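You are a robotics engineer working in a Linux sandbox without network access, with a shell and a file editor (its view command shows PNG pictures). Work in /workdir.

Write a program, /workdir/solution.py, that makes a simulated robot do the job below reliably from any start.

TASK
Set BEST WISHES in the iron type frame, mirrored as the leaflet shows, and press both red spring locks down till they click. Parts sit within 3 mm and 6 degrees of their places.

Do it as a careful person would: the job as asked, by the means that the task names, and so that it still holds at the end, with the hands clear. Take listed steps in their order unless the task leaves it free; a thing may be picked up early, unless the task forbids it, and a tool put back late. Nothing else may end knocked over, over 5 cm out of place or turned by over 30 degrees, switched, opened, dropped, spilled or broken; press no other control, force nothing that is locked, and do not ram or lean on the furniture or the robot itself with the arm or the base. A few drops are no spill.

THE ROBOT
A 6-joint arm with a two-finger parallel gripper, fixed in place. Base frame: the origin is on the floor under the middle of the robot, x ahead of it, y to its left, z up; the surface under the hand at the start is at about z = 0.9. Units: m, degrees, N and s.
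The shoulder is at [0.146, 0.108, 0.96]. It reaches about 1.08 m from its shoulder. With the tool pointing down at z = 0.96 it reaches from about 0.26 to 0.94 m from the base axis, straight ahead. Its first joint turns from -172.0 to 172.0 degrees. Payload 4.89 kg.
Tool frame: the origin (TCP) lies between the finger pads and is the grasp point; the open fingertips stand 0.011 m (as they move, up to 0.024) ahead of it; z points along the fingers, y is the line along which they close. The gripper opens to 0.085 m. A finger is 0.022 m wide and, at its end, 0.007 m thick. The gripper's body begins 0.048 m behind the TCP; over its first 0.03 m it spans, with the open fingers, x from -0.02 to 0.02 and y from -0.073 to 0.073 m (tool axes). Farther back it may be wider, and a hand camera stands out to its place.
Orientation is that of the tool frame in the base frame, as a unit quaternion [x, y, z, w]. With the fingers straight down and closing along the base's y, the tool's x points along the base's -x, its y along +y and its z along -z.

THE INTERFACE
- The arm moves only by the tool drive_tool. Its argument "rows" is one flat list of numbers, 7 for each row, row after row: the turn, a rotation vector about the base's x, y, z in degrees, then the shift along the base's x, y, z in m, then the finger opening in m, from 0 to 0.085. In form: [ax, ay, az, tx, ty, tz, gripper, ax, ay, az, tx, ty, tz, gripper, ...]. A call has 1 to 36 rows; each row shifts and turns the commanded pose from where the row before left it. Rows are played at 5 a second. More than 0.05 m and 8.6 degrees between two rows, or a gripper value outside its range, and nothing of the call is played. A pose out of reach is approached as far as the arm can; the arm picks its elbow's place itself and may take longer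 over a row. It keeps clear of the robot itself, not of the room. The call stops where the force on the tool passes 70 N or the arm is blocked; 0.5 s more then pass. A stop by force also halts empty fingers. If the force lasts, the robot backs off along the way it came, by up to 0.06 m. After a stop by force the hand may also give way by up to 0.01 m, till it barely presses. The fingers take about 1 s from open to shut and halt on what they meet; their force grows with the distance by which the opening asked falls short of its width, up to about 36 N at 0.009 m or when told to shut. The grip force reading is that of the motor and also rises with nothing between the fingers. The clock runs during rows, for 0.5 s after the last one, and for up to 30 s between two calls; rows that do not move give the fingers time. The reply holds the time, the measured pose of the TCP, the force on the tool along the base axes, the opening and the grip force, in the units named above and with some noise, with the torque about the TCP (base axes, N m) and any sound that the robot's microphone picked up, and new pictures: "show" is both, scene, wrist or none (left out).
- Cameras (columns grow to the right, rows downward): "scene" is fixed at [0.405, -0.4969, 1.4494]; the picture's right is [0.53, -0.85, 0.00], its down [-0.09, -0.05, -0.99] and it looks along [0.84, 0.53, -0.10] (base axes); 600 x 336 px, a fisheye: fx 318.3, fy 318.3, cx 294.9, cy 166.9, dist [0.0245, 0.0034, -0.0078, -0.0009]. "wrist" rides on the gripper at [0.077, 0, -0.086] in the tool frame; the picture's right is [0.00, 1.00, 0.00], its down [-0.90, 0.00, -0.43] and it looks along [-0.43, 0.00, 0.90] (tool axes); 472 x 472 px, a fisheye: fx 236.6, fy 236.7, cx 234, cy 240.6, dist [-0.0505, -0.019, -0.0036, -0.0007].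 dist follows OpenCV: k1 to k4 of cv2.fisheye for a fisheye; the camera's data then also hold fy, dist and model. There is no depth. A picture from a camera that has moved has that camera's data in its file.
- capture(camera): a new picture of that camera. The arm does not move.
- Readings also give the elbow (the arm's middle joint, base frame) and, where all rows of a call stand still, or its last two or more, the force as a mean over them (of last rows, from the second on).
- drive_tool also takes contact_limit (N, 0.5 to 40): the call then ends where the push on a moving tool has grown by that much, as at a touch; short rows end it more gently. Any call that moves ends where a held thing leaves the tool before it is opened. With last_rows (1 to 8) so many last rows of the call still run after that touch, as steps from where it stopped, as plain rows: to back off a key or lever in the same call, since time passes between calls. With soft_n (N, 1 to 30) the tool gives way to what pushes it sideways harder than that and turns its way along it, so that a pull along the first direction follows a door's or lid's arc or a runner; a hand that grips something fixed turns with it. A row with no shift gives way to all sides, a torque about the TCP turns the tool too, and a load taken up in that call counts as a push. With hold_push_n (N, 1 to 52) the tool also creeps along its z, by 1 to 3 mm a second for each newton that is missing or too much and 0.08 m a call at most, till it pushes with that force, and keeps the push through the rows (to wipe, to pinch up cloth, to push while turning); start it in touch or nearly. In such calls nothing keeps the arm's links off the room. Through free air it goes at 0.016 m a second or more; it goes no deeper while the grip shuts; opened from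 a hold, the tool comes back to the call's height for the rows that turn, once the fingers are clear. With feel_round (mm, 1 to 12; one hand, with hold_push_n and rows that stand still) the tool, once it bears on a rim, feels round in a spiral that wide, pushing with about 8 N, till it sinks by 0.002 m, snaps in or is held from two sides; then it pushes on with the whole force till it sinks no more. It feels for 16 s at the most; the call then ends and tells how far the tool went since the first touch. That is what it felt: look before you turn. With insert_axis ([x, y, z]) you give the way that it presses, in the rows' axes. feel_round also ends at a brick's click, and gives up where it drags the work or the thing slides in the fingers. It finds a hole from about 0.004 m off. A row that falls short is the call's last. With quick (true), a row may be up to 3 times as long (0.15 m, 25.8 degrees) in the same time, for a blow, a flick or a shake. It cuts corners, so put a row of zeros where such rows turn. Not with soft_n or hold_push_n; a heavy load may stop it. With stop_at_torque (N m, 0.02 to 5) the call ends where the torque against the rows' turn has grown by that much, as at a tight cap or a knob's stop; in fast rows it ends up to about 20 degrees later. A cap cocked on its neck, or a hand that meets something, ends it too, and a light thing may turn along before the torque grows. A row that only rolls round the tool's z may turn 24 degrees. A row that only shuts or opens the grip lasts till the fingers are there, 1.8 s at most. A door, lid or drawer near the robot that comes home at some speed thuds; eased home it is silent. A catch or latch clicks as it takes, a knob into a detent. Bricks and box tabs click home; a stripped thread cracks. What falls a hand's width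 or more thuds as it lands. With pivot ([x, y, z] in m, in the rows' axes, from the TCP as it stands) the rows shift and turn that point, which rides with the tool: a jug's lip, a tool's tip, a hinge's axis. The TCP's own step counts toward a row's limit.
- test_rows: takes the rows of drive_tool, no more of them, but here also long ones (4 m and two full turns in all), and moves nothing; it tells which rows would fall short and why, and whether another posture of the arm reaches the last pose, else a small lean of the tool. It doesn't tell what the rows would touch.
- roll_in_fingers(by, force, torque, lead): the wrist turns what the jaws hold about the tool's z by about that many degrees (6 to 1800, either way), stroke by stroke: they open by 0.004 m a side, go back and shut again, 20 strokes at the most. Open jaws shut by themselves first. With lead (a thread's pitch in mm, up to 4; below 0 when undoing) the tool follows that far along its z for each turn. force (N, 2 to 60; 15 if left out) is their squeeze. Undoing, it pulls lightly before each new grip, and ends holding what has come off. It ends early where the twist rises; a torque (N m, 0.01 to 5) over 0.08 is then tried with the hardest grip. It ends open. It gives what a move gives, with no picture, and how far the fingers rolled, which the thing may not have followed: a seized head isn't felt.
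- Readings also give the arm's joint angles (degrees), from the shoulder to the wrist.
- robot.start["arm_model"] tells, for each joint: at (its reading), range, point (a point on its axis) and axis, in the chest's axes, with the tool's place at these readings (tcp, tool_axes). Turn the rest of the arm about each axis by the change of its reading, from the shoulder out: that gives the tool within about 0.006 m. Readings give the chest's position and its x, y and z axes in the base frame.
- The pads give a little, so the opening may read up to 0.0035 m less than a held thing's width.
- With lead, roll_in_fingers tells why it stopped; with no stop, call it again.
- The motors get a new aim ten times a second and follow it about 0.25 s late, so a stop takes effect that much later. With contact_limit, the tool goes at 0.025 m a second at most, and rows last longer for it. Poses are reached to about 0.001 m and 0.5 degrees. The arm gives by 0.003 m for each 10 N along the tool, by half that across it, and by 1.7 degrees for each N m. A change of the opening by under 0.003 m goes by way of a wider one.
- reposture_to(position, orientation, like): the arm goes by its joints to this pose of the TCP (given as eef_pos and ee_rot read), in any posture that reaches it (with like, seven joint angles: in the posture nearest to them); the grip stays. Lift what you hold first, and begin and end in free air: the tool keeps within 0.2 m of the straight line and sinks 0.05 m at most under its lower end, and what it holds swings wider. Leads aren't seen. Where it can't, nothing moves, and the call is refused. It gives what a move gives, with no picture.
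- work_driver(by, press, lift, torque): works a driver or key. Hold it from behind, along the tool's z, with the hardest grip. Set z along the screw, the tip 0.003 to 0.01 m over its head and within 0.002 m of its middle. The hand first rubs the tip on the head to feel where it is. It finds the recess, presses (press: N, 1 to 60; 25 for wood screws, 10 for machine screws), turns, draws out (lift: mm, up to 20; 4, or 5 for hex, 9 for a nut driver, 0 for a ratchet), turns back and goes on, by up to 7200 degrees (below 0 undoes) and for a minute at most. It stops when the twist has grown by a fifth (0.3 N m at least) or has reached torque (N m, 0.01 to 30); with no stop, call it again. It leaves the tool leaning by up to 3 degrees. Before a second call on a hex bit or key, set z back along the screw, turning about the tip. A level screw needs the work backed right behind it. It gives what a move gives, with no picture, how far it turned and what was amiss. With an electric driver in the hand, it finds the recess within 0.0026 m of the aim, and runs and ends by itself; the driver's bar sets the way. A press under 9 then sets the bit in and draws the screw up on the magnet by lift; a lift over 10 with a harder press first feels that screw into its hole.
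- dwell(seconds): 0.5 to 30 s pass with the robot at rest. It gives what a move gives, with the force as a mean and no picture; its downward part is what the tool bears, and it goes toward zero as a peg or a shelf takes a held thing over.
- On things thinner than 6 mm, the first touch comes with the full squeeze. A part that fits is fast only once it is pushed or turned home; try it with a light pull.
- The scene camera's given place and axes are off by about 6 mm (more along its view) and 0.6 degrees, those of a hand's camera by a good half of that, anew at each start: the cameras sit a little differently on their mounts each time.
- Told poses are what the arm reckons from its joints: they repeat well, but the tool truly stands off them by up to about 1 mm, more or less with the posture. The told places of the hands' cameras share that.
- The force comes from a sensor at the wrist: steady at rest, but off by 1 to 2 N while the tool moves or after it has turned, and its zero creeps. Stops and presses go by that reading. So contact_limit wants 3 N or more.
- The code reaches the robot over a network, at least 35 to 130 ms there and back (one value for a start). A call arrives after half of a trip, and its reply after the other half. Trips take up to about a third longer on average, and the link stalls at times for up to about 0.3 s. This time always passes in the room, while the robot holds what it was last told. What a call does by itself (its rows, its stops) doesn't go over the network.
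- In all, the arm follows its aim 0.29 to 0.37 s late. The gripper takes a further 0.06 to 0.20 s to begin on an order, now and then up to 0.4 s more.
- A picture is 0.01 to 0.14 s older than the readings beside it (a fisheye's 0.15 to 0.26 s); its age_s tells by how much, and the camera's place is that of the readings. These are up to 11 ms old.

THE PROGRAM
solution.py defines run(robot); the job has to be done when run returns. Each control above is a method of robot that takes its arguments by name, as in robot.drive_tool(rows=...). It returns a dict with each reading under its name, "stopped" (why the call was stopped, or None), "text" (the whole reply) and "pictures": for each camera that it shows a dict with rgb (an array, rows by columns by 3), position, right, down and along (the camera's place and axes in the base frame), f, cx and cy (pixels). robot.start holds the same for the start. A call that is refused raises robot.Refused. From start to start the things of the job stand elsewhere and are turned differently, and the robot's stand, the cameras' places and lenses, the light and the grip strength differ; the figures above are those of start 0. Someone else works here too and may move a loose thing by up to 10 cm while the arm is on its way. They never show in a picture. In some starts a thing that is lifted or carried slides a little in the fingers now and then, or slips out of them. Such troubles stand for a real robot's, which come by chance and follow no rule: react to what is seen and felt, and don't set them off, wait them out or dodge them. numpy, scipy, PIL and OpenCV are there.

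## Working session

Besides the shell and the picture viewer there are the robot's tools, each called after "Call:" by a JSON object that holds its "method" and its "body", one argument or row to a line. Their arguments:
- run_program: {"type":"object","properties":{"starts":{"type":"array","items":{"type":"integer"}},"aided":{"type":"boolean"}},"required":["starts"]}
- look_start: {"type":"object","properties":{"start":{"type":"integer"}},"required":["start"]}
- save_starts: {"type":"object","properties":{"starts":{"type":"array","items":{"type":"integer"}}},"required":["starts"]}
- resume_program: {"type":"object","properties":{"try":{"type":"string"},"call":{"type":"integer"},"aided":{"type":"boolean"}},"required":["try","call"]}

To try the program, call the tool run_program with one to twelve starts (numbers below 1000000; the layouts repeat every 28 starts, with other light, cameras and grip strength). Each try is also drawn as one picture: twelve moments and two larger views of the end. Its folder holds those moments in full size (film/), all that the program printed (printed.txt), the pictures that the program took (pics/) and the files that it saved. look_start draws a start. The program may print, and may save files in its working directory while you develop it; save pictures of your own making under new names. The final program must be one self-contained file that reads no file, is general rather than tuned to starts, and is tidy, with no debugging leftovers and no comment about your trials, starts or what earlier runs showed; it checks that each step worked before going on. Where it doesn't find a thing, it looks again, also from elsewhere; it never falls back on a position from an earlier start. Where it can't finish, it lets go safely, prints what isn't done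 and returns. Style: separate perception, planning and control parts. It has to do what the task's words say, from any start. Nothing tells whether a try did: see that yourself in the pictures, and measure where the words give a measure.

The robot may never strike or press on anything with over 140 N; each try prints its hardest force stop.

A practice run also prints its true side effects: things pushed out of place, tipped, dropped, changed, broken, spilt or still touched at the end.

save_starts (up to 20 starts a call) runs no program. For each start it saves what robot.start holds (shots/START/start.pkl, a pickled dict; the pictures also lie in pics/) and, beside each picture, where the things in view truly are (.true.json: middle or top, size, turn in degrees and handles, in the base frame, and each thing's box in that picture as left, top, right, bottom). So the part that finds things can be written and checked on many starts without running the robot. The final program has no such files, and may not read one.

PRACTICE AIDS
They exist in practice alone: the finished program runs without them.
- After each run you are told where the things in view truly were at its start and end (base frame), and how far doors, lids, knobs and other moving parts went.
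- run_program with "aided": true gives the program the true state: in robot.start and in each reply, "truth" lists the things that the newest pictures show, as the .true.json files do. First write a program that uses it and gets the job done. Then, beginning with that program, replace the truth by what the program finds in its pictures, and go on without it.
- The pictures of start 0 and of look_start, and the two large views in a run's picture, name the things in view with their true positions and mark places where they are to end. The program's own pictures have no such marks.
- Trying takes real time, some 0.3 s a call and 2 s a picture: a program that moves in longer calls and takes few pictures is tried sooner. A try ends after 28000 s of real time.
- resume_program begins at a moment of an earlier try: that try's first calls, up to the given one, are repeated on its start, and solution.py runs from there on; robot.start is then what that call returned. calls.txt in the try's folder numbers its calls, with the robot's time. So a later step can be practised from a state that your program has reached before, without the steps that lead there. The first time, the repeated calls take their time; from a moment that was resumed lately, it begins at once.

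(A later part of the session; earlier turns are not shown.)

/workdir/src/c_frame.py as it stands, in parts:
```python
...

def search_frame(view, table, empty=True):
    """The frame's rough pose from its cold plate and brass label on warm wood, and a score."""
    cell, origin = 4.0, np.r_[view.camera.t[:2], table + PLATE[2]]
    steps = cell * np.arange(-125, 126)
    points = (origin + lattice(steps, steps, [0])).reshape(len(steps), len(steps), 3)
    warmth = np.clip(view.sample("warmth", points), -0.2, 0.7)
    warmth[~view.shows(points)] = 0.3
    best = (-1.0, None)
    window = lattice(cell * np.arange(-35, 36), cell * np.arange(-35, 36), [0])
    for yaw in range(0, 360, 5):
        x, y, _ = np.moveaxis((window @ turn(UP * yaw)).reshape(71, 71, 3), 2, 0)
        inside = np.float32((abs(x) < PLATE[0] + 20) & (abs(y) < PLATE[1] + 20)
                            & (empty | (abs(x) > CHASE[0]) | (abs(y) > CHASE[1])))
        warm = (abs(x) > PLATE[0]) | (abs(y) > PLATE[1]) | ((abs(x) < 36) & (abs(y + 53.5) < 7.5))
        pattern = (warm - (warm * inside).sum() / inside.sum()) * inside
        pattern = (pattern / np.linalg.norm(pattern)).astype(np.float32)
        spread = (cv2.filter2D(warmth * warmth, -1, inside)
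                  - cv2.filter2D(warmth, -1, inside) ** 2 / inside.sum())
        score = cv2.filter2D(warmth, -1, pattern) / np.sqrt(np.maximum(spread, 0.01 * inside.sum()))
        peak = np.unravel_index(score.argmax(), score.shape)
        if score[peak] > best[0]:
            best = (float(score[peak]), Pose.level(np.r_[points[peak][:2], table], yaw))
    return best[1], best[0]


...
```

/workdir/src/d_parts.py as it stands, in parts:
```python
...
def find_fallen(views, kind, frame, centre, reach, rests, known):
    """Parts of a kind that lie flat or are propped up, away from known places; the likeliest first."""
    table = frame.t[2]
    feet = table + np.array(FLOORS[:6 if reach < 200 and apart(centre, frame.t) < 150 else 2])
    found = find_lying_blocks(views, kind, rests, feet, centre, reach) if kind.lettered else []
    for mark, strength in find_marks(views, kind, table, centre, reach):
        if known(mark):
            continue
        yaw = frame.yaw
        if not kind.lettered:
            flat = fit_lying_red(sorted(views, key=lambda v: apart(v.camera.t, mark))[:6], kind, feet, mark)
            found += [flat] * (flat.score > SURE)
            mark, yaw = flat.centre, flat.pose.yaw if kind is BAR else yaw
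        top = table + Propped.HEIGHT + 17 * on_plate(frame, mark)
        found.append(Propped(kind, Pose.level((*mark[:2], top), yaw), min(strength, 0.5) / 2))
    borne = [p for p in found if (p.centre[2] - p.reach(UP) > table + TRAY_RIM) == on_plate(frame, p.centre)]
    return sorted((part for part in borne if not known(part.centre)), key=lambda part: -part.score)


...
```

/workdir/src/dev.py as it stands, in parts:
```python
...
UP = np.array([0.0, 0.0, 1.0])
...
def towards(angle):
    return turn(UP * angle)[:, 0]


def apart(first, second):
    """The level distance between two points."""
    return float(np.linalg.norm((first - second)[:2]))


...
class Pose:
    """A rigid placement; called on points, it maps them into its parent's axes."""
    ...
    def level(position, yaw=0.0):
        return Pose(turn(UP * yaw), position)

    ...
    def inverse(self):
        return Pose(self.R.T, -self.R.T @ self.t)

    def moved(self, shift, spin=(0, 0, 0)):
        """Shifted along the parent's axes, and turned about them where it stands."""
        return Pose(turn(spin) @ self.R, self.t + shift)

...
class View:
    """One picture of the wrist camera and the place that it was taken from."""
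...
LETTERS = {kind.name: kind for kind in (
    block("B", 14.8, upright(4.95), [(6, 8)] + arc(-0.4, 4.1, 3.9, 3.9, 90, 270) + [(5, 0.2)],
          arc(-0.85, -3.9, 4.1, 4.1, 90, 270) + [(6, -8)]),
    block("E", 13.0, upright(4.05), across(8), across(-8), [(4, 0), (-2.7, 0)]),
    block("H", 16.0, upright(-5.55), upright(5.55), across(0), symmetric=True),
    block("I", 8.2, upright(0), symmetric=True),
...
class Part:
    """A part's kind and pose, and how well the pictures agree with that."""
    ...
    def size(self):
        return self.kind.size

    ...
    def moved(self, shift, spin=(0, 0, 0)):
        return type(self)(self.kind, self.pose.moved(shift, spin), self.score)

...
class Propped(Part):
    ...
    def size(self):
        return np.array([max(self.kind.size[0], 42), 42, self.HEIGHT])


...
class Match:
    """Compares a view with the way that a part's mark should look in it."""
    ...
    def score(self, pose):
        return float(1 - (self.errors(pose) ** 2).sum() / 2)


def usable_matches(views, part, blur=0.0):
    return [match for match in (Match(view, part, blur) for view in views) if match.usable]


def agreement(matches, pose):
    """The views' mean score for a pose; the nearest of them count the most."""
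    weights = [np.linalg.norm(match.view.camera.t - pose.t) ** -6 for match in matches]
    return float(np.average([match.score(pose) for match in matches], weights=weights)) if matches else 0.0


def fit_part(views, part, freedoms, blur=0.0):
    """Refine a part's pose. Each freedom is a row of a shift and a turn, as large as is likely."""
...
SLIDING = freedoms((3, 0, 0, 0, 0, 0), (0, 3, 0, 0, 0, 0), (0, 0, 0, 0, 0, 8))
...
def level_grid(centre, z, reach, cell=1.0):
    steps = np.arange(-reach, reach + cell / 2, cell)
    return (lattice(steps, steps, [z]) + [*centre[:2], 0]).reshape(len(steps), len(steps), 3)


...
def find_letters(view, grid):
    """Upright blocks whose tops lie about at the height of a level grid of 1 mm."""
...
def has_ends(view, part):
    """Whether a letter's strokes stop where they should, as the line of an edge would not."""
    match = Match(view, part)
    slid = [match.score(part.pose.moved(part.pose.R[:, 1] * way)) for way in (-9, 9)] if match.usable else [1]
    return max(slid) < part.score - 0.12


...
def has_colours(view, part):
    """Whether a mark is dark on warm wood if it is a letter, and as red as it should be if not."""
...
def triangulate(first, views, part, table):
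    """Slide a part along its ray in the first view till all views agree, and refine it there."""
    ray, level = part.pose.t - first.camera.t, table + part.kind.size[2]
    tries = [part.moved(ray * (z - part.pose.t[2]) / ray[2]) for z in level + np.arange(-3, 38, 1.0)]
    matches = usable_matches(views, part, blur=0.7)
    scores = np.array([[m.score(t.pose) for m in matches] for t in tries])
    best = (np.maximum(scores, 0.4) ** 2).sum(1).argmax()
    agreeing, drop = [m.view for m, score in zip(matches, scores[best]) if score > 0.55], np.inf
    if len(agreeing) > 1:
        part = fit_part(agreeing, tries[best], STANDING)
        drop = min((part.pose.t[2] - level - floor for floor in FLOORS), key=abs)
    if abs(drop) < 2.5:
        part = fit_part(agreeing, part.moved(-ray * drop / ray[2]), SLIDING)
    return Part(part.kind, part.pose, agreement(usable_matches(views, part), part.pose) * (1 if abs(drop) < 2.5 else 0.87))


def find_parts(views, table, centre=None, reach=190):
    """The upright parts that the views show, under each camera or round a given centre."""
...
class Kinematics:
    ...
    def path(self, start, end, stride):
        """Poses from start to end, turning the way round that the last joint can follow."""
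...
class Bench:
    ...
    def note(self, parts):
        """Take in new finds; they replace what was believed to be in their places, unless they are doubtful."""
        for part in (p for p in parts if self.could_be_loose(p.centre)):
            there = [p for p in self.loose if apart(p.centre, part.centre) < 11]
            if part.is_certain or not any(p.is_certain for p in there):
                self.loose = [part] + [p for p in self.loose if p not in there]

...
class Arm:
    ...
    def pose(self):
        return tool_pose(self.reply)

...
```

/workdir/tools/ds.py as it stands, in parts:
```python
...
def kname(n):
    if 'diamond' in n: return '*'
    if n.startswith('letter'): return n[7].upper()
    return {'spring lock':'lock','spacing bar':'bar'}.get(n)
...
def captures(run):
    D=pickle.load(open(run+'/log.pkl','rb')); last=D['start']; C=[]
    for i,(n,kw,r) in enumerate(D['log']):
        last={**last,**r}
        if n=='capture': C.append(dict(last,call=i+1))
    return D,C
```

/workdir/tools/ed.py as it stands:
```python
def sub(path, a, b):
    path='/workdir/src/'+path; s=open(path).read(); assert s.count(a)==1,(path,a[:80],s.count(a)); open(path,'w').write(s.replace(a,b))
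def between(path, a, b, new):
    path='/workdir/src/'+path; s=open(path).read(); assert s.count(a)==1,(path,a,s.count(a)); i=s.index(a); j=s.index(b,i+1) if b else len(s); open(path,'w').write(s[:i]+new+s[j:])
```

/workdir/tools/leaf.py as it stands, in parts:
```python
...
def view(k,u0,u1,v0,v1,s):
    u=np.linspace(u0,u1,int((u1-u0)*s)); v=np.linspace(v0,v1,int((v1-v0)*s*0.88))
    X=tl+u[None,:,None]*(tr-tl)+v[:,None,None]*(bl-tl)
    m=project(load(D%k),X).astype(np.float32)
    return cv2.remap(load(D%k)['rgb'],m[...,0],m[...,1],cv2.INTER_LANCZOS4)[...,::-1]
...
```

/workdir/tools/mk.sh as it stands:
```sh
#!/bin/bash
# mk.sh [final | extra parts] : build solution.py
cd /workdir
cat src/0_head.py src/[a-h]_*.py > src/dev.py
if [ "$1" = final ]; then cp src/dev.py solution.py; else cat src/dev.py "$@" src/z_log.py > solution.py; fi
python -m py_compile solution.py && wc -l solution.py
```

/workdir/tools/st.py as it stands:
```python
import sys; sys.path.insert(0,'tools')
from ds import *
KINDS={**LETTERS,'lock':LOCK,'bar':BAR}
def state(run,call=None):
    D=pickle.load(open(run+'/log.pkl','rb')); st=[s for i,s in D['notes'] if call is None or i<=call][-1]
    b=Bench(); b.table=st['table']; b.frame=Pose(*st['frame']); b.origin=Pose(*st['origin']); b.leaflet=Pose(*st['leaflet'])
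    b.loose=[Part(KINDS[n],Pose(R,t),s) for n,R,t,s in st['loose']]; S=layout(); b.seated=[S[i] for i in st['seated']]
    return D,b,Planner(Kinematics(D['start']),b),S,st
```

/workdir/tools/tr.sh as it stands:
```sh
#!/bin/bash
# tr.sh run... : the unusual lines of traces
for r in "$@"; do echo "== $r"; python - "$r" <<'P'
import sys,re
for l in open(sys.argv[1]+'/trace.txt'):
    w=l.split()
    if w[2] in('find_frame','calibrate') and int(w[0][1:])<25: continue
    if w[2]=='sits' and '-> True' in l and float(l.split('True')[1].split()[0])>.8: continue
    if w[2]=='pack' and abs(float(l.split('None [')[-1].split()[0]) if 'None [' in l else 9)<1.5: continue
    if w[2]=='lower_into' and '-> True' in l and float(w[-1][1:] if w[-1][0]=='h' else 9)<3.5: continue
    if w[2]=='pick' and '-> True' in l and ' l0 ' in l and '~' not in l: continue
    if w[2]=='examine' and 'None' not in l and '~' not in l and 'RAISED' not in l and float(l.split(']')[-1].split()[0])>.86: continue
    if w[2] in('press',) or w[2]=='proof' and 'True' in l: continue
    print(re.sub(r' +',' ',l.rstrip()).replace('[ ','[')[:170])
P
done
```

Call:
{"method": "run_program", "body": {
  "starts": [0,3,4,16,17,19],
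  "aided": true
}}

```text
start 0: the program ran to its end; ended at 1065 s after 563 calls; force stops 0; side effects: none; picture: runs/025_start0/film.png
truly, at the start (base frame, m): spacing bar middle [0.636, -0.085, 0.907], turned -144.0 degrees; diamond block middle [0.963, -0.014, 0.916], turned 128.0 degrees; letter t block middle [0.829, -0.213, 0.912], turned 101.0 degrees; letter s block middle [0.877, -0.18, 0.912], turned 128.0 degrees; letter e block middle [0.536, -0.377, 0.912], turned 140.0 degrees; letter b block middle [0.728, -0.002, 0.912], turned 77.0 degrees; diamond block middle [0.482, -0.361, 0.912], turned 60.0 degrees; letter s block middle [0.901, 0.131, 0.912], turned -94.0 degrees; letter e block middle [0.559, -0.357, 0.906], turned -140.0 degrees; letter h block middle [0.906, -0.059, 0.916], turned -129.0 degrees; letter s block middle [0.441, -0.169, 0.912], turned -171.0 degrees; letter i block middle [0.697, -0.361, 0.912], turned -32.0 degrees; letter w block middle [0.79, 0.147, 0.912], turned -140.0 degrees; spring lock middle [0.76, 0.107, 0.91], turned -55.0 degrees; spring lock middle [0.804, -0.258, 0.91], turned 115.0 degrees; letter o block middle [0.549, -0.244, 0.916], turned -148.0 degrees
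truly, at the end (base frame, m): spacing bar middle [0.754, -0.145, 0.92], turned -135.0 degrees; diamond block middle [0.745, -0.177, 0.925], turned -135.0 degrees; letter t block middle [0.786, -0.137, 0.925], turned -135.0 degrees; letter s block middle [0.742, -0.132, 0.925], turned -135.0 degrees; letter e block middle [0.766, -0.156, 0.925], turned -135.0 degrees; letter b block middle [0.756, -0.166, 0.925], turned -135.0 degrees; diamond block middle [0.796, -0.126, 0.925], turned -135.0 degrees; letter s block middle [0.775, -0.147, 0.925], turned -135.0 degrees; letter e block middle [0.763, -0.111, 0.925], turned -135.0 degrees; letter h block middle [0.752, -0.121, 0.925], turned 45.0 degrees; letter s block middle [0.773, -0.102, 0.925], turned 45.0 degrees; letter i block middle [0.734, -0.14, 0.925], turned -135.0 degrees; letter w block middle [0.724, -0.151, 0.925], turned -135.0 degrees; spring lock middle [0.71, -0.164, 0.924], turned -135.0 degrees; spring lock middle [0.734, -0.188, 0.924], turned 45.0 degrees; iron type frame middle [0.753, -0.145, 0.911], turned -135.0 degrees
The type is set and both locks have clicked.

start 3: the program ran to its end; ended at 652 s after 397 calls; force stops 0; side effects: none; picture: runs/025_start3/film.png
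truly, at the start (base frame, m): spacing bar middle [0.571, -0.133, 0.907], turned -120.0 degrees; diamond block middle [0.751, -0.312, 0.912], turned 4.0 degrees; letter t block middle [0.652, -0.443, 0.912], turned 42.0 degrees; letter s block middle [0.774, -0.269, 0.912], turned 146.0 degrees; letter e block middle [0.645, 0.02, 0.912], turned 148.0 degrees; letter b block middle [0.983, -0.224, 0.912], turned -89.0 degrees; diamond block middle [0.555, -0.355, 0.916], turned 85.0 degrees; letter s block middle [0.676, 0.053, 0.912], turned 11.0 degrees; letter e block middle [0.724, -0.347, 0.912], turned 162.0 degrees; letter h block middle [0.539, -0.091, 0.912], turned 92.0 degrees; letter s block middle [0.513, -0.375, 0.916], turned -113.0 degrees; letter i block middle [0.391, -0.419, 0.912], turned 59.0 degrees; letter w block middle [0.819, -0.216, 0.912], turned 179.0 degrees; spring lock middle [0.587, -0.011, 0.91], turned 48.0 degrees; spring lock middle [0.417, -0.176, 0.91], turned 63.0 degrees; letter o block middle [0.475, -0.323, 0.916], turned -136.0 degrees
truly, at the end (base frame, m): spacing bar middle [0.683, -0.216, 0.92], turned 45.0 degrees; diamond block middle [0.726, -0.197, 0.925], turned -135.0 degrees; letter t block middle [0.715, -0.207, 0.925], turned -135.0 degrees; letter s block middle [0.671, -0.203, 0.925], turned -135.0 degrees; letter e block middle [0.695, -0.227, 0.925], turned -135.0 degrees; letter b block middle [0.685, -0.237, 0.925], turned -135.0 degrees; diamond block middle [0.675, -0.247, 0.925], turned -135.0 degrees; letter s block middle [0.705, -0.217, 0.925], turned -135.0 degrees; letter e block middle [0.692, -0.181, 0.925], turned -135.0 degrees; letter h block middle [0.682, -0.192, 0.925], turned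 -135.0 degrees; letter s block middle [0.702, -0.172, 0.925], turned 45.0 degrees; letter i block middle [0.664, -0.211, 0.925], turned 44.0 degrees; letter w block middle [0.653, -0.221, 0.925], turned -136.0 degrees; spring lock middle [0.663, -0.259, 0.924], turned 46.0 degrees; spring lock middle [0.639, -0.234, 0.924], turned 45.0 degrees; iron type frame middle [0.683, -0.215, 0.911], turned -135.0 degrees
The type is set and both locks have clicked.

start 4: the program ran to its end; ended at 863 s after 451 calls; force stops 0; side effects: none; picture: runs/025_start4/film.png
truly, at the start (base frame, m): spacing bar middle [0.609, -0.053, 0.907], turned -137.0 degrees; diamond block middle [0.898, -0.049, 0.916], turned -46.0 degrees; letter t block middle [0.496, -0.018, 0.912], turned -52.0 degrees; letter s block middle [0.863, -0.14, 0.912], turned -96.0 degrees; letter e block middle [0.517, -0.144, 0.916], turned 34.0 degrees; letter b block middle [0.778, 0.229, 0.912], turned 91.0 degrees; diamond block middle [0.569, -0.018, 0.912], turned 161.0 degrees; letter e block middle [0.609, -0.3, 0.916], turned 162.0 degrees; letter h block middle [1.0, -0.059, 0.912], turned 89.0 degrees; letter s block middle [0.594, 0.013, 0.912], turned -126.0 degrees; letter i block middle [0.427, -0.135, 0.912], turned -49.0 degrees; letter w block middle [1.025, -0.01, 0.912], turned -4.0 degrees; spring lock middle [0.718, 0.022, 0.91], turned 163.0 degrees; spring lock middle [0.515, -0.055, 0.91], turned 10.0 degrees; letter o block middle [0.505, -0.248, 0.916], turned -147.0 degrees; type tray middle [0.543, -0.253, 0.905], turned -141.0 degrees
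truly, at the end (base frame, m): spacing bar middle [0.718, -0.109, 0.92], turned -135.0 degrees; diamond block middle [0.709, -0.141, 0.925], turned 45.0 degrees; letter t block middle [0.75, -0.101, 0.925], turned -135.0 degrees; letter s block middle [0.74, -0.111, 0.925], turned 45.0 degrees; letter e block middle [0.73, -0.12, 0.925], turned -135.0 degrees; letter b block middle [0.72, -0.131, 0.925], turned -135.0 degrees; diamond block middle [0.761, -0.091, 0.925], turned -135.0 degrees; letter s block middle [0.706, -0.096, 0.925], turned 45.0 degrees; letter e block middle [0.728, -0.076, 0.925], turned -135.0 degrees; letter h block middle [0.717, -0.086, 0.925], turned -135.0 degrees; letter s block middle [0.737, -0.066, 0.925], turned 45.0 degrees; letter i block middle [0.699, -0.104, 0.925], turned 45.0 degrees; letter w block middle [0.689, -0.115, 0.925], turned -135.0 degrees; spring lock middle [0.675, -0.128, 0.924], turned -135.0 degrees; spring lock middle [0.699, -0.153, 0.924], turned -134.0 degrees; iron type frame middle [0.718, -0.109, 0.911], turned -135.0 degrees
The type is set and both locks have clicked.

start 16: the program ran to its end; ended at 631 s after 380 calls; force stops 0; side effects: none; picture: runs/025_start16/film.png
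truly, at the start (base frame, m): spacing bar middle [0.56, -0.184, 0.907], turned 143.0 degrees; diamond block middle [0.633, -0.077, 0.912], turned 6.0 degrees; letter t block middle [0.615, -0.435, 0.916], turned -77.0 degrees; letter s block middle [0.573, -0.114, 0.912], turned 138.0 degrees; letter e block middle [0.566, -0.252, 0.912], turned 98.0 degrees; letter b block middle [0.767, -0.353, 0.912], turned -10.0 degrees; diamond block middle [0.791, -0.314, 0.912], turned 120.0 degrees; letter s block middle [0.782, -0.167, 0.916], turned 35.0 degrees; letter e block middle [0.49, -0.562, 0.912], turned -161.0 degrees; letter h block middle [0.61, -0.156, 0.912], turned -51.0 degrees; letter s block middle [0.649, -0.129, 0.912], turned 148.0 degrees; letter i block middle [0.729, -0.379, 0.912], turned 29.0 degrees; letter w block middle [0.702, -0.047, 0.912], turned 4.0 degrees; spring lock middle [0.499, -0.225, 0.91], turned 59.0 degrees; spring lock middle [0.386, -0.292, 0.91], turned 177.0 degrees; iron type frame middle [0.682, -0.286, 0.911], turned -135.0 degrees
truly, at the end (base frame, m): spacing bar middle [0.683, -0.286, 0.92], turned -135.0 degrees; diamond block middle [0.725, -0.267, 0.925], turned -135.0 degrees; letter t block middle [0.715, -0.278, 0.925], turned -135.0 degrees; letter s block middle [0.705, -0.288, 0.925], turned -135.0 degrees; letter e block middle [0.695, -0.298, 0.925], turned -135.0 degrees; letter b block middle [0.685, -0.308, 0.925], turned -135.0 degrees; diamond block middle [0.675, -0.318, 0.925], turned -135.0 degrees; letter s block middle [0.702, -0.243, 0.925], turned -135.0 degrees; letter e block middle [0.692, -0.252, 0.925], turned -135.0 degrees; letter h block middle [0.682, -0.263, 0.925], turned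 45.0 degrees; letter s block middle [0.671, -0.273, 0.925], turned 45.0 degrees; letter i block middle [0.663, -0.281, 0.925], turned -135.0 degrees; letter w block middle [0.653, -0.292, 0.925], turned -135.0 degrees; spring lock middle [0.663, -0.329, 0.924], turned 45.0 degrees; spring lock middle [0.639, -0.305, 0.924], turned -135.0 degrees; iron type frame middle [0.683, -0.286, 0.911], turned -135.0 degrees
The type is set and both locks have clicked.

start 17: the program ran to its end; ended at 588 s after 373 calls; force stops 0; side effects: none; picture: runs/025_start17/film.png
truly, at the start (base frame, m): spacing bar middle [0.836, -0.176, 0.907], turned -132.0 degrees; diamond block middle [0.526, -0.023, 0.912], turned -174.0 degrees; letter t block middle [0.595, -0.099, 0.912], turned -145.0 degrees; letter s block middle [0.786, -0.08, 0.912], turned 99.0 degrees; letter e block middle [0.702, -0.28, 0.912], turned -27.0 degrees; letter b block middle [0.656, 0.071, 0.912], turned 22.0 degrees; diamond block middle [0.622, 0.017, 0.912], turned -80.0 degrees; letter s block middle [0.651, -0.03, 0.912], turned 96.0 degrees; letter e block middle [0.458, -0.101, 0.912], turned 148.0 degrees; letter h block middle [0.873, 0.073, 0.912], turned -154.0 degrees; letter s block middle [0.502, -0.389, 0.912], turned -75.0 degrees; letter i block middle [0.509, -0.114, 0.912], turned -164.0 degrees; letter w block middle [0.939, 0.002, 0.912], turned 107.0 degrees; spring lock middle [0.747, -0.249, 0.91], turned -23.0 degrees; spring lock middle [0.578, -0.056, 0.91], turned 34.0 degrees; letter o block middle [0.492, -0.267, 0.916], turned -141.0 degrees
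truly, at the end (base frame, m): spacing bar middle [0.683, -0.144, 0.92], turned 45.0 degrees; diamond block middle [0.726, -0.126, 0.925], turned 45.0 degrees; letter t block middle [0.715, -0.136, 0.925], turned -135.0 degrees; letter s block middle [0.672, -0.132, 0.925], turned -135.0 degrees; letter e block middle [0.695, -0.156, 0.925], turned -135.0 degrees; letter b block middle [0.686, -0.166, 0.925], turned -135.0 degrees; diamond block middle [0.675, -0.177, 0.925], turned 45.0 degrees; letter s block middle [0.705, -0.147, 0.925], turned -135.0 degrees; letter e block middle [0.692, -0.111, 0.925], turned -135.0 degrees; letter h block middle [0.682, -0.122, 0.925], turned 45.0 degrees; letter s block middle [0.702, -0.101, 0.925], turned 45.0 degrees; letter i block middle [0.664, -0.14, 0.925], turned 45.0 degrees; letter w block middle [0.653, -0.15, 0.925], turned -135.0 degrees; spring lock middle [0.663, -0.188, 0.924], turned 45.0 degrees; spring lock middle [0.639, -0.164, 0.924], turned 45.0 degrees; iron type frame middle [0.682, -0.145, 0.911], turned -135.0 degrees
The type is set and both locks have clicked.

start 19: the program ran to its end; ended at 599 s after 376 calls; force stops 0; side effects: none; picture: runs/025_start19/film.png
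truly, at the start (base frame, m): spacing bar middle [0.569, -0.128, 0.907], turned 46.0 degrees; diamond block middle [0.761, -0.268, 0.912], turned -49.0 degrees; letter t block middle [0.552, -0.577, 0.912], turned -68.0 degrees; letter s block middle [0.667, -0.059, 0.916], turned 21.0 degrees; letter e block middle [0.625, -0.143, 0.912], turned -125.0 degrees; letter b block middle [0.59, -0.028, 0.912], turned -118.0 degrees; diamond block middle [0.519, -0.248, 0.912], turned -39.0 degrees; letter s block middle [0.411, -0.227, 0.912], turned 7.0 degrees; letter e block middle [0.556, -0.464, 0.916], turned 71.0 degrees; letter h block middle [0.774, 0.036, 0.912], turned 1.0 degrees; letter s block middle [0.571, -0.193, 0.912], turned -99.0 degrees; letter i block middle [0.675, -0.358, 0.912], turned 163.0 degrees; letter w block middle [0.772, -0.139, 0.916], turned -36.0 degrees; spring lock middle [0.485, -0.208, 0.91], turned 15.0 degrees; spring lock middle [0.736, -0.333, 0.91], turned -22.0 degrees; iron type frame middle [0.647, -0.251, 0.911], turned -135.0 degrees
truly, at the end (base frame, m): spacing bar middle [0.648, -0.251, 0.92], turned -135.0 degrees; diamond block middle [0.639, -0.283, 0.925], turned 45.0 degrees; letter t block middle [0.679, -0.243, 0.925], turned -135.0 degrees; letter s block middle [0.636, -0.238, 0.925], turned -135.0 degrees; letter e block middle [0.66, -0.263, 0.925], turned -135.0 degrees; letter b block middle [0.65, -0.272, 0.925], turned -135.0 degrees; diamond block middle [0.69, -0.232, 0.925], turned 45.0 degrees; letter s block middle [0.667, -0.208, 0.925], turned -135.0 degrees; letter e block middle [0.657, -0.218, 0.925], turned -135.0 degrees; letter h block middle [0.646, -0.227, 0.925], turned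 -135.0 degrees; letter s block middle [0.67, -0.253, 0.925], turned 45.0 degrees; letter i block middle [0.628, -0.246, 0.925], turned 45.0 degrees; letter w block middle [0.617, -0.256, 0.925], turned -135.0 degrees; spring lock middle [0.628, -0.294, 0.924], turned 45.0 degrees; spring lock middle [0.604, -0.27, 0.924], turned 45.0 degrees; iron type frame middle [0.647, -0.251, 0.911], turned -135.0 degrees
The type is set and both locks have clicked.
```

```bash
cd /workdir; tools/tr.sh runs/025_*
```

```text
== runs/025_start0
c81 t189 examine E~[285.7 11.7 6.5] 0.49 -74.5 -> E~[286.4 11. 6.5] 0.45 cpu5
c93 t244 examine I~~~[-0.6 -63.4 28.5] 0.25 -172.5 -> I~~~[-3.3 -63.3 28.5] 0.25 cpu6
c93 t244 take_stock . . -> None I~~~[-3.3 -63.3 28.5] 0.25 E~[286.4 11. 6.5] 0.45 | **BEEHILOSSSTWbll cpu129
c213 t431 pick G(*[-240.8 56.4 15.5] 0.92 h-7 l-15 w15) -> True w15.1
c218 t439 put_down [-75.3 -120. 35.7] -> *[-80.4 -120. 11. ] 0.92
c267 t521 examine E~[286.4 11. 6.5] 0.45 -140.0 -> E~[287.2 11. 6.5] 0.81 cpu4
c271 t532 pick G(E~[287.2 11. 6.5] 0.81 h-3 l-50 w21) -> True w21.3
c276 t542 put_down [-98.7 -120. 26.7] -> E[-80.2 -120. 11.2] 0.81
c344 t652 examine I~~~[-3.3 -63.3 28.5] 0.25 -44.8 -> I~~~[-2.1 -63.2 28.5] 0.25 cpu7
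c350 t675 pick G(I~~~[-2.1 -63.2 28.5] 0.25 h-90 l0 w42) -> False w53.3
c362 t704 examine I~~~[-2.1 -63.2 28.5] 0.25 135.2 -> I~~~[-4.1 -63.2 28.5] 0.24 cpu5
c368 t725 pick G(I~~~[-4.1 -63.2 28.5] 0.24 h-90 l0 w42) -> False w53.3
c380 t753 examine I~~~[-4.1 -63.2 28.5] 0.24 135.2 -> I~~~[-2.9 -63.2 28.5] 0.23 cpu6
c386 t775 pick G(I~~~[-2.9 -63.2 28.5] 0.23 h-90 l0 w42) -> False w52.8
c452 t910 search_all I . -> None | ILOWll cpu49
c497 t970 examine lock[-183.2 -172.3 10.5] 0.94 -54.2 -> None
c507 t980 search_round lock . -> None | LOll cpu4
c551 t1048 ! snap stopped in row 14: the force on the tool changed b [49.1 16.5 57.8]
c556 t1056 ! snap stopped in row 13: the force on the tool changed b [49.7 -16.5 57.9]
== runs/025_start16
c58 t82 take_stock . . -> None | **BEEHILOSSSTWbll cpu44
c116 t200 examine S[-44.3 -199.7 11.5] 0.96 138.5 -> None
c130 t244 search_round S . -> None | *BEEHILOSSSWll cpu6
c368 t614 ! snap stopped in row 13: the force on the tool changed b [50.1 17.1 57.7]
c373 t621 ! snap stopped in row 14: the force on the tool changed b [49.8 -17. 57.8]
== runs/025_start17
c62 t100 take_stock . . -> None | **BEEHILOSSSTWbll cpu58
c75 t156 lower_into bar[0. 0. 20.5] 0.00 -> True h3.8
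c297 t479 put_down [-74. -120. 36.2] -> W[-79.6 -120. 12.1] 0.96
c361 t571 ! snap stopped in row 13: the force on the tool changed b [49. 17.2 57.5]
c366 t579 ! snap stopped in row 14: the force on the tool changed b [49.5 -16.6 57.8]
== runs/025_start19
c62 t102 take_stock . . -> None | **BEEHILOSSSTWbll cpu53
c364 t582 ! snap stopped in row 14: the force on the tool changed b [49.4 16.4 57.8]
c369 t589 ! snap stopped in row 14: the force on the tool changed b [49.7 -16.9 57.8]
== runs/025_start3
c60 t92 take_stock . . -> None | **BEEHILOSSSTWbll cpu46
c64 t127 examine bar[20.1 -136.7 7.5] 0.86 -119.5 -> None
c74 t138 search_round bar . -> None | **BEEHILOSSSTWbll cpu7
c177 t323 pick G(B[-205.8 219.3 11.5] 0.91 h-121 l-30 w24) -> True w21.2
c182 t332 put_down [-80. -134.7 33. ] -> B[-80. -119.1 11.3] 0.91
c335 t560 pack W[25. -16.9 24.5] 0.00 -> None [-1.6 0.4 2.8]
c385 t635 ! snap stopped in row 14: the force on the tool changed b [48.6 16.5 57.8]
c390 t643 ! snap stopped in row 14: the force on the tool changed b [49.9 -17. 57.9]
== runs/025_start4
c81 t207 examine S~[-285.8 -67.1 6.9] 0.52 -45.0 -> S~[-287.3 -66.5 6.9] 0.95 cpu5
c81 t207 take_stock . . -> None S~[-287.3 -66.5 6.9] 0.95 | **BEEHILOSSSTWbll cpu86
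c257 t497 pick G(H[-234.8 164.4 11.5] 0.93 h-112 l-30 w26) -> True w25.7
c262 t508 put_down [60. -134.6 32.8] -> H[60. -120.6 11.8] 0.93
c294 t574 examine S~[-287.3 -66.5 6.9] 0.95 -130.0 -> S~[-286.6 -66.6 6.9] 0.93 cpu4
c298 t584 pick G(S~[-286.6 -66.6 6.9] 0.93 h5 l0 w21) -> True w20.7
c303 t594 put_down [60. -120. 27.2] -> S~[60.2 -120. 6.8] 0.93
c316 t625 examine S~[60.2 -120. 6.8] 0.93 45.1 -> S~[60.2 -119.3 6.9] 0.75 cpu6
c320 t642 pick G(S~[60.2 -119.3 6.9] 0.75 h180 l-50 w21) -> True w20.7
c325 t653 put_down [78.3 -120. 26.7] -> S[60.2 -120. 11.9] 0.75
c369 t732 pick G(W[-287.5 147.6 11.5] 0.92 h131 l28 w21) -> True w20.7
c374 t741 put_down [68.3 -120. 33.6] -> W[60.4 -120. 11.4] 0.92
c439 t846 ! snap stopped in row 14: the force on the tool changed b [49.2 16.5 57.9]
c444 t853 ! snap stopped in row 14: the force on the tool changed b [49.6 -16.8 57.8]
```

```bash
cd /workdir && cat tools/ds.py tools/crops.py | head -70; grep -n " I" runs/025_start0/trace.txt | cut -c1-140 | sed 's/  */ /g' | tail -8
```

```text
import sys; sys.path.insert(0,'src')
from dev import *
import pickle,glob,os,time
np.set_printoptions(suppress=True,linewidth=200,precision=2,floatmode='fixed')
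def kname(n):
    if 'diamond' in n: return '*'
    if n.startswith('letter'): return n[7].upper()
    return {'spring lock':'lock','spacing bar':'bar'}.get(n)
def load(run):
    D=pickle.load(open(run+'/log.pkl','rb')); L=D['log']
    tags={i-1:a[0] for i,a in D['notes']}
    reps=[];last=D['start'];T={}
    for i,(n,kw,r) in enumerate(L):
        last={**last,**r}
        if n=='capture': reps.append((tags.get(i),last))
    for r in [D['start']]+[r for _,r in reps]:
        for t in r.get('truth',[]):
            T[(t['name'],tuple(t['centre']))]=t
    m=View(D['start']).mount
    if not os.path.exists(run+'/cal.pkl'):
        V=[View(r,m) for t,r in reps if t=='calib']
        F,sc=search_frame(V[0],900.); F=fit_frame(V[0],F,(20,8,3)); F.t[2]=900
        m,F,_=calibrate(V,F); pickle.dump((m,F.t,F.yaw),open(run+'/cal.pkl','wb'))
    m,Ft,Fy=pickle.load(open(run+'/cal.pkl','rb'))
    return [View(r,m) for t,r in reps if t in('calib','survey')],Pose.level(Ft,Fy),list(T.values())
RUNS=sorted(glob.glob('runs/00[78]_start*'),key=lambda s:int(s.split('start')[1]))
def captures(run):
    D=pickle.load(open(run+'/log.pkl','rb')); last=D['start']; C=[]
    for i,(n,kw,r) in enumerate(D['log']):
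        last={**last,**r}
        if n=='capture': C.append(dict(last,call=i+1))
    return D,C
import sys; sys.path.insert(0,'tools')
from ds import *
# crops.py run:c1,c2..:x,y,z (origin frame) ... : one row per argument
rows=[]
for a in sys.argv[1:]:
    run,cs,p=a.split(':'); D,C=captures('runs/'+run); N=dict(D['notes']); C={r['call']:r for r in C}; ims=[]
    cs=[c for x in cs.split(',') for c in ([k for k in C if int(x.split('-')[0])<=k<=int(x.split('-')[-1])])]
    for c in cs:
        v=View(C[c],N[c]['mount']); P=Pose(*N[c]['origin'])(np.array(p.split(','),float)) if p!='tcp' else v.tool((0,0,20))
        u=v.project(P); im=cv2.resize(cv2.getRectSubPix(v.rgb,(90,90),tuple(map(float,u))),None,fx=2.2,fy=2.2,interpolation=cv2.INTER_CUBIC)
        im=np.ascontiguousarray(np.clip(im*200/np.percentile(im,97),0,255)[...,::-1].astype(np.uint8)); cv2.putText(im,'c%d'%c,(3,14),0,.5,(0,255,255),1); ims.append(im)
    rows.append(ims)
n=max(map(len,rows)); cv2.imwrite('v/a.png',np.vstack([np.hstack(r+[r[0]*0]*(n-len(r))) for r in rows]))
75:c452 t910 search_all I . -> None | ILOWll cpu49
76:c456 t914 examine I[193.3 112.2 11.5] 0.87 -31.2 -> I[193.1 112.3 11.5] 0.90 
78:c466 t930 lower_into I[ 9.9 -16.9 24.5] 0.00 -> True h2.6 
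79:c467 t931 pack I[ 9.9 -16.9 24.5] 0.00 -> None [-0.6 0.7 3.1] 
80:c471 t935 sits I[ 9.9 -16.9 24.5] 0.00 . -> True 0.83 [-0.4 0.3] 1.1 
96:c493 t966 sits I[ 9.9 -16.9 24.5] 0.00 . -> True 0.82 [-0.5 0.2] 0.1 
119:c547 t1039 sits I[ 9.9 -16.9 24.5] 0.00 . -> True 0.90 [-0.1 -0.5] 0.1 
138:c561 t1062 sits I[ 9.9 -16.9 24.5] 0.00 . -> True 0.88 [-0.3 -0.3] 0.0 
```

```bash
cd /workdir && cat > tools/why.py <<'E'
import sys; sys.path.insert(0,'tools')
from st import *
def views_of(run,a,b):
    D,bench,pl,S,st=state(run,b); D,C=captures(run)
    return [(r['call'],View(r,st['mount'],bench.screens)) for r in C if a<=r['call']<=b],bench,D
if __name__=='__main__':
    run,a,b,name,x,y,yaw=sys.argv[1:8]
    V,bench,D=views_of('runs/'+run,int(a),int(b)); K=KINDS[name]
    part=Part(K,Pose.level(bench.origin((float(x),float(y),K.size[2]+(float(sys.argv[8]) if len(sys.argv)>8 else 0))),float(yaw)))
    for c,v in V:
        if apart(v.camera.t,part.centre)>200: continue
        m=Match(v,part)
        if not m.usable: continue
        f=fit_part([v],part,SLIDING)
        got=[p for p in find_letters(v,level_grid(v.camera.t,bench.table+23,190)) if apart(p.centre,part.centre)<15]
        print(c,'d%.0f'%apart(v.camera.t,part.centre),'score %.2f fit %.2f'%(m.score(part.pose),f.score),'ends',has_ends(v,f),'col',has_colours(v,f),[(p.kind.name,round(p.score,2),round(triangulate(v,[w for _,w in V],p,bench.table).score,2)) for p in got])
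E
python tools/why.py 025_start0 5 64 I 193.1 112.3 -32; python tools/crops.py 025_start0:44-62:193,112,20 025_start0:83-93:-2,-63,14
```

```text
42 d151 score 0.79 fit 0.95 ends False col False []
44 d154 score 0.86 fit 0.91 ends True col True [('I', 0.91, 0.72)]
46 d98 score 0.68 fit 0.95 ends True col True [('I', 0.95, 0.75)]
48 d94 score 0.95 fit 0.96 ends True col True [('I', 0.96, 0.75)]
60 d158 score 0.23 fit 0.95 ends True col True [('I', 0.95, 0.69)]
```

View /workdir/v/a.png

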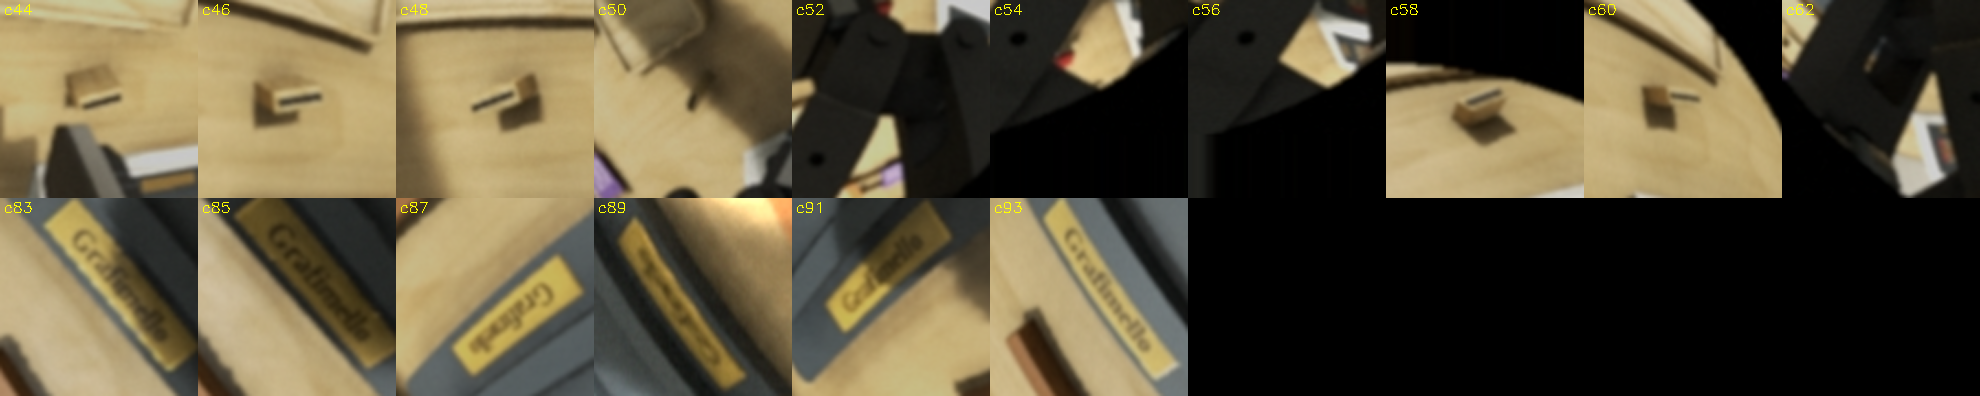

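```bash
cd /workdir && cat > tools/offs.py <<'E'
import sys; sys.path.insert(0,'tools')
from why import *
for run in sys.argv[1:]:
    V,bench,D=views_of(run,5,62); T={}
    for n,kw,r in D['log'][:62]:
        for t in r.get('truth',[]) or []:
            if kname(t['name']) in LETTERS and not t.get('tilt'): T[tuple(t['centre'])]=t
    E=[];SC=[]
    for t in T.values():
        K=LETTERS[kname(t['name'])]; part=Part(K,Pose.level(1000*np.array(t['centre'])+UP*11.5,t['yaw']))
        part.pose.t[2]=bench.table+23+4*(t['centre'][2]>.914)
        fs=[(c,v,fit_part([v],fit_part([v],part,SLIDING,1),SLIDING)) for c,v in V if apart(v.camera.t,part.centre)<190]
        fs=[(c,v,f) for c,v,f in fs if f.score>.8]
        if len(fs)<2: continue
        m=np.median([f.centre for _,_,f in fs],0)
        E+=[(c,*(f.centre-m)[:2]) for c,v,f in fs]
        SC.append((K.name,round(triangulate(fs[0][1],[v for _,v in V],fs[0][2],bench.table).score,2)))
    E=np.array(E); print(run,'rms %.2f max %.2f'%(np.sqrt((E[:,1:]**2).sum(1).mean()),np.hypot(*E[:,1:].T).max()),' '.join('%s%.2f'%s for s in sorted(SC,key=lambda s:s[1])[:5]))
    print('   ',' '.join('%d:%.1f'%(c,np.hypot(*E[E[:,0]==c,1:].mean(0))) for c in np.unique(E[:,0])))
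E
python tools/offs.py runs/025_* ; grep -h calibrate runs/*_start0/trace.txt
```

```text
runs/025_start0 rms 0.72 max 1.65 I0.72 *0.82 W0.83 S0.86 S0.86
    8:0.3 10:0.4 12:0.1 14:0.6 16:1.0 18:0.6 20:0.4 22:0.6 24:0.4 26:0.5 28:0.5 30:0.3 32:0.4 34:0.3 36:1.1 38:0.1 40:0.4 42:0.5 44:0.2 46:0.0 48:0.3 50:0.4 52:0.5 54:0.5 56:0.3 60:0.7 62:0.5
runs/025_start16 rms 0.41 max 1.06 I0.85 W0.86 B0.89 *0.90 *0.91
    8:0.2 10:0.5 12:0.1 14:0.5 16:0.4 18:0.1 20:0.3 22:0.2 24:0.3 26:0.3 28:0.5 30:0.2 32:0.3 34:0.2 36:0.2 38:0.2 40:0.1 42:0.3 44:0.3 46:0.3 48:0.1 50:0.8 56:0.6 58:0.2 60:0.1 62:0.3
runs/025_start17 rms 0.51 max 1.34 *0.90 W0.90 I0.91 L0.91 *0.92
    8:0.2 10:0.2 12:0.3 14:0.2 16:0.4 18:0.4 20:0.3 22:0.7 24:0.5 26:0.4 28:0.7 30:0.1 32:0.3 34:0.2 36:0.3 38:0.3 40:0.2 42:0.2 44:0.2 46:0.3 48:0.7 50:0.5 52:0.3 54:0.8 57:0.7 62:0.4
runs/025_start19 rms 0.35 max 0.77 *0.89 W0.91 I0.92 E0.93 T0.94
    8:0.1 10:0.1 12:0.3 14:0.4 16:0.2 18:0.1 20:0.1 22:0.3 24:0.1 26:0.1 28:0.3 30:0.2 32:0.1 34:0.1 36:0.2 38:0.4 40:0.1 42:0.1 44:0.3 46:0.2 48:0.4 50:0.2 52:0.3 60:0.1 62:0.2
runs/025_start3 rms 0.50 max 1.07 T0.89 W0.89 *0.90 *0.90 S0.90
    8:0.2 10:0.1 12:0.4 14:0.4 16:0.2 18:0.4 20:0.3 22:0.4 24:0.3 26:0.7 28:0.3 30:0.6 32:0.1 34:0.4 36:0.5 38:0.7 40:0.3 42:0.2 44:0.3 46:0.2 48:0.2 50:0.5 52:0.3 54:0.5 56:0.1 60:0.8 62:0.1
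runs/025_start4 rms 0.58 max 1.45 I0.75 S0.86 E0.86 W0.86 T0.88
    5:0.2 10:0.3 12:0.5 14:0.3 16:1.4 20:0.7 22:0.4 24:0.3 26:0.4 28:0.3 30:0.5 32:0.4 34:0.2 36:0.4 38:0.5 40:0.5 42:0.2 44:0.7 46:0.3 48:0.6 50:0.4 52:0.1 54:0.1 56:0.7 59:0.6
c20 t0 calibrate -> . [   4.8  -35.7 -106.3   -0.1    0.3    0.1] table 899.8 
c20 t37 calibrate -> . [   4.8  -36.  -106.5   -0.2    0.3    0.1] table 899.8 
c20 t37 calibrate -> . [   4.5  -35.8 -106.3   -0.2    0.4    0. ] table 899.8 
```

```bash
cd /workdir && nproc && python - <<'E'
import sys; sys.path.insert(0,'/workdir/tools')
from ed import *
sub('d_parts.py','''def agreement(matches, pose):
    """The views' mean score for a pose; the nearest of them count the most."""
    weights = [np.linalg.norm(match.view.camera.t - pose.t) ** -6 for match in matches]
    return float(np.average([match.score(pose) for match in matches], weights=weights)) if matches else 0.0
''','''def agreement(matches, pose, slack=0.0):
    """The views' mean score for a pose, each with some slack in its place; the nearest count the most."""
    poses = [pose.moved(slack * towards(angle)) for angle in range(0, 360, 60) if slack] + [pose]
    weights = [np.linalg.norm(match.view.camera.t - pose.t) ** -6 for match in matches]
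    return float(np.average([max(map(m.score, poses)) for m in matches], weights=weights)) if matches else 0.0
''')
sub('d_parts.py','''    return Part(part.kind, part.pose, agreement(usable_matches(views, part), part.pose) * (1 if abs(drop) < 2.5 else 0.87))''','''    score = agreement(usable_matches(views, part), part.pose, SLACK)
    return Part(part.kind, part.pose, score if abs(drop) < 2.5 else 0.87 * score)''')
sub('0_head.py','READ =','SLACK = 0.6\nREAD =')
E
tools/mk.sh; cat > tools/surv.py <<'E'
import os; os.environ['OMP_NUM_THREADS']=os.environ['OPENBLAS_NUM_THREADS']='1'
import sys; sys.path.insert(0,'tools')
from why import *
import dev, multiprocessing as mp
cv2.setNumThreads(1)
def one(a):
    run,slack=a; dev.SLACK=slack
    first=min(int(l.split()[0][1:]) for l in open(run+'/trace.txt') if ' examine ' in l or 'take_stock' in l)
    last=first if 'take_stock' in [l for l in open(run+'/trace.txt') if l.startswith('c%d '%first)][0] else first-4
    V,bench,D=views_of(run,7,min(last,64)); T={}
    for n,kw,r in D['log'][:62]:
        for t in r.get('truth',[]) or []:
            if kname(t['name']): T[tuple(np.round(t['centre'],2))]=t
    bench.loose=[]; bench.seated=[]; bench.note(find_parts([v for _,v in V],bench.table))
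    good=[];bad=[]
    for p in bench.loose:
        ok=any(kname(t['name'])==p.kind.name and not t.get('tilt') and apart(1000*np.array(t['centre']),p.centre)<5 for t in T.values())
        (good if ok else bad).append(p)
    miss=[kname(t['name']) for t in T.values() if not t.get('tilt') and not any(apart(1000*np.array(t['centre']),p.centre)<5 for p in good)]
    f=lambda ps:' '.join('%s%.2f'%(p.kind.name,p.score) for p in ps)
    return '%s %.1f low: %s | false: %s | missed: %s'%(run[5:],slack,f(sorted(good,key=lambda p:p.score)[:2]),' '.join('%s%.2f%s'%(p.kind.name,p.score,np.round(bench.origin.inverse()(p.centre)).astype(int)) for p in bad),miss)
if __name__=='__main__':
    slacks=[float(s) for s in sys.argv[1].split(',')]
    with mp.Pool(os.cpu_count()) as P:
        for l in P.imap(one,[(r,s) for r in sys.argv[2:] for s in slacks]): print(l,flush=True)
E
time python tools/surv.py 0.6 runs/025_* runs/017_* runs/016_start1 runs/021_start18
```

```text
2
1871 solution.py
025_start0 0.6 low: *0.87 W0.87 | false:  | missed: []
025_start16 0.6 low: I0.89 W0.90 | false:  | missed: []
025_start17 0.6 low: *0.87 *0.92 | false:  | missed: []
025_start19 0.6 low: bar0.87 *0.91 | false:  | missed: []
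025_start3 0.6 low: bar0.87 W0.91 | false:  | missed: []
025_start4 0.6 low: bar0.89 W0.90 | false:  | missed: []
017_start12 0.6 low: bar0.85 lock0.89 | false:  | missed: []
017_start15 0.6 low: bar0.90 I0.93 | false:  | missed: []
017_start5 0.6 low: bar0.89 W0.90 | false:  | missed: []
017_start6 0.6 low: bar0.89 W0.92 | false:  | missed: []
016_start1 0.6 low: lock0.93 *0.94 | false:  | missed: []
021_start18 0.6 low: W0.91 *0.91 | false:  | missed: []
real	3m26.880s
user	6m38.388s
sys	0m3.482s
```

```bash
cd /workdir && python - <<'E'
import sys; sys.path.insert(0,'/workdir/tools')
from ed import *
sub('0_head.py','SLACK = 0.6\n','SLACK = 0.6                     # how far the camera may be off its reckoned place in one view\n')
sub('c_frame.py','''def search_frame(''','''def on_label(x, y, margin=0.0):
    """Whether places in the frame's axes are on the brass label of its plate."""
    return (abs(x) < 36 + margin) & (abs(y + 53.5) < 7.5 + margin)


def search_frame(''')
sub('c_frame.py','((abs(x) < 36) & (abs(y + 53.5) < 7.5))','on_label(x, y)')
sub('d_parts.py','''        if known(mark):
''','''        if known(mark) or kind.lettered and on_label(*frame.inverse()(mark)[:2], margin=6):
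''')
E
echo "
_PLAN = {'any': (0.2, 1, 0.0, 0.9), 'lock': (0.5, 1, 0.0, 0.9), 'bar': (0.6, 1, 0.0, 0.9)}" > src/x_plan.py; tools/mk.sh src/x_plan.py
```

```text
1878 solution.py
```

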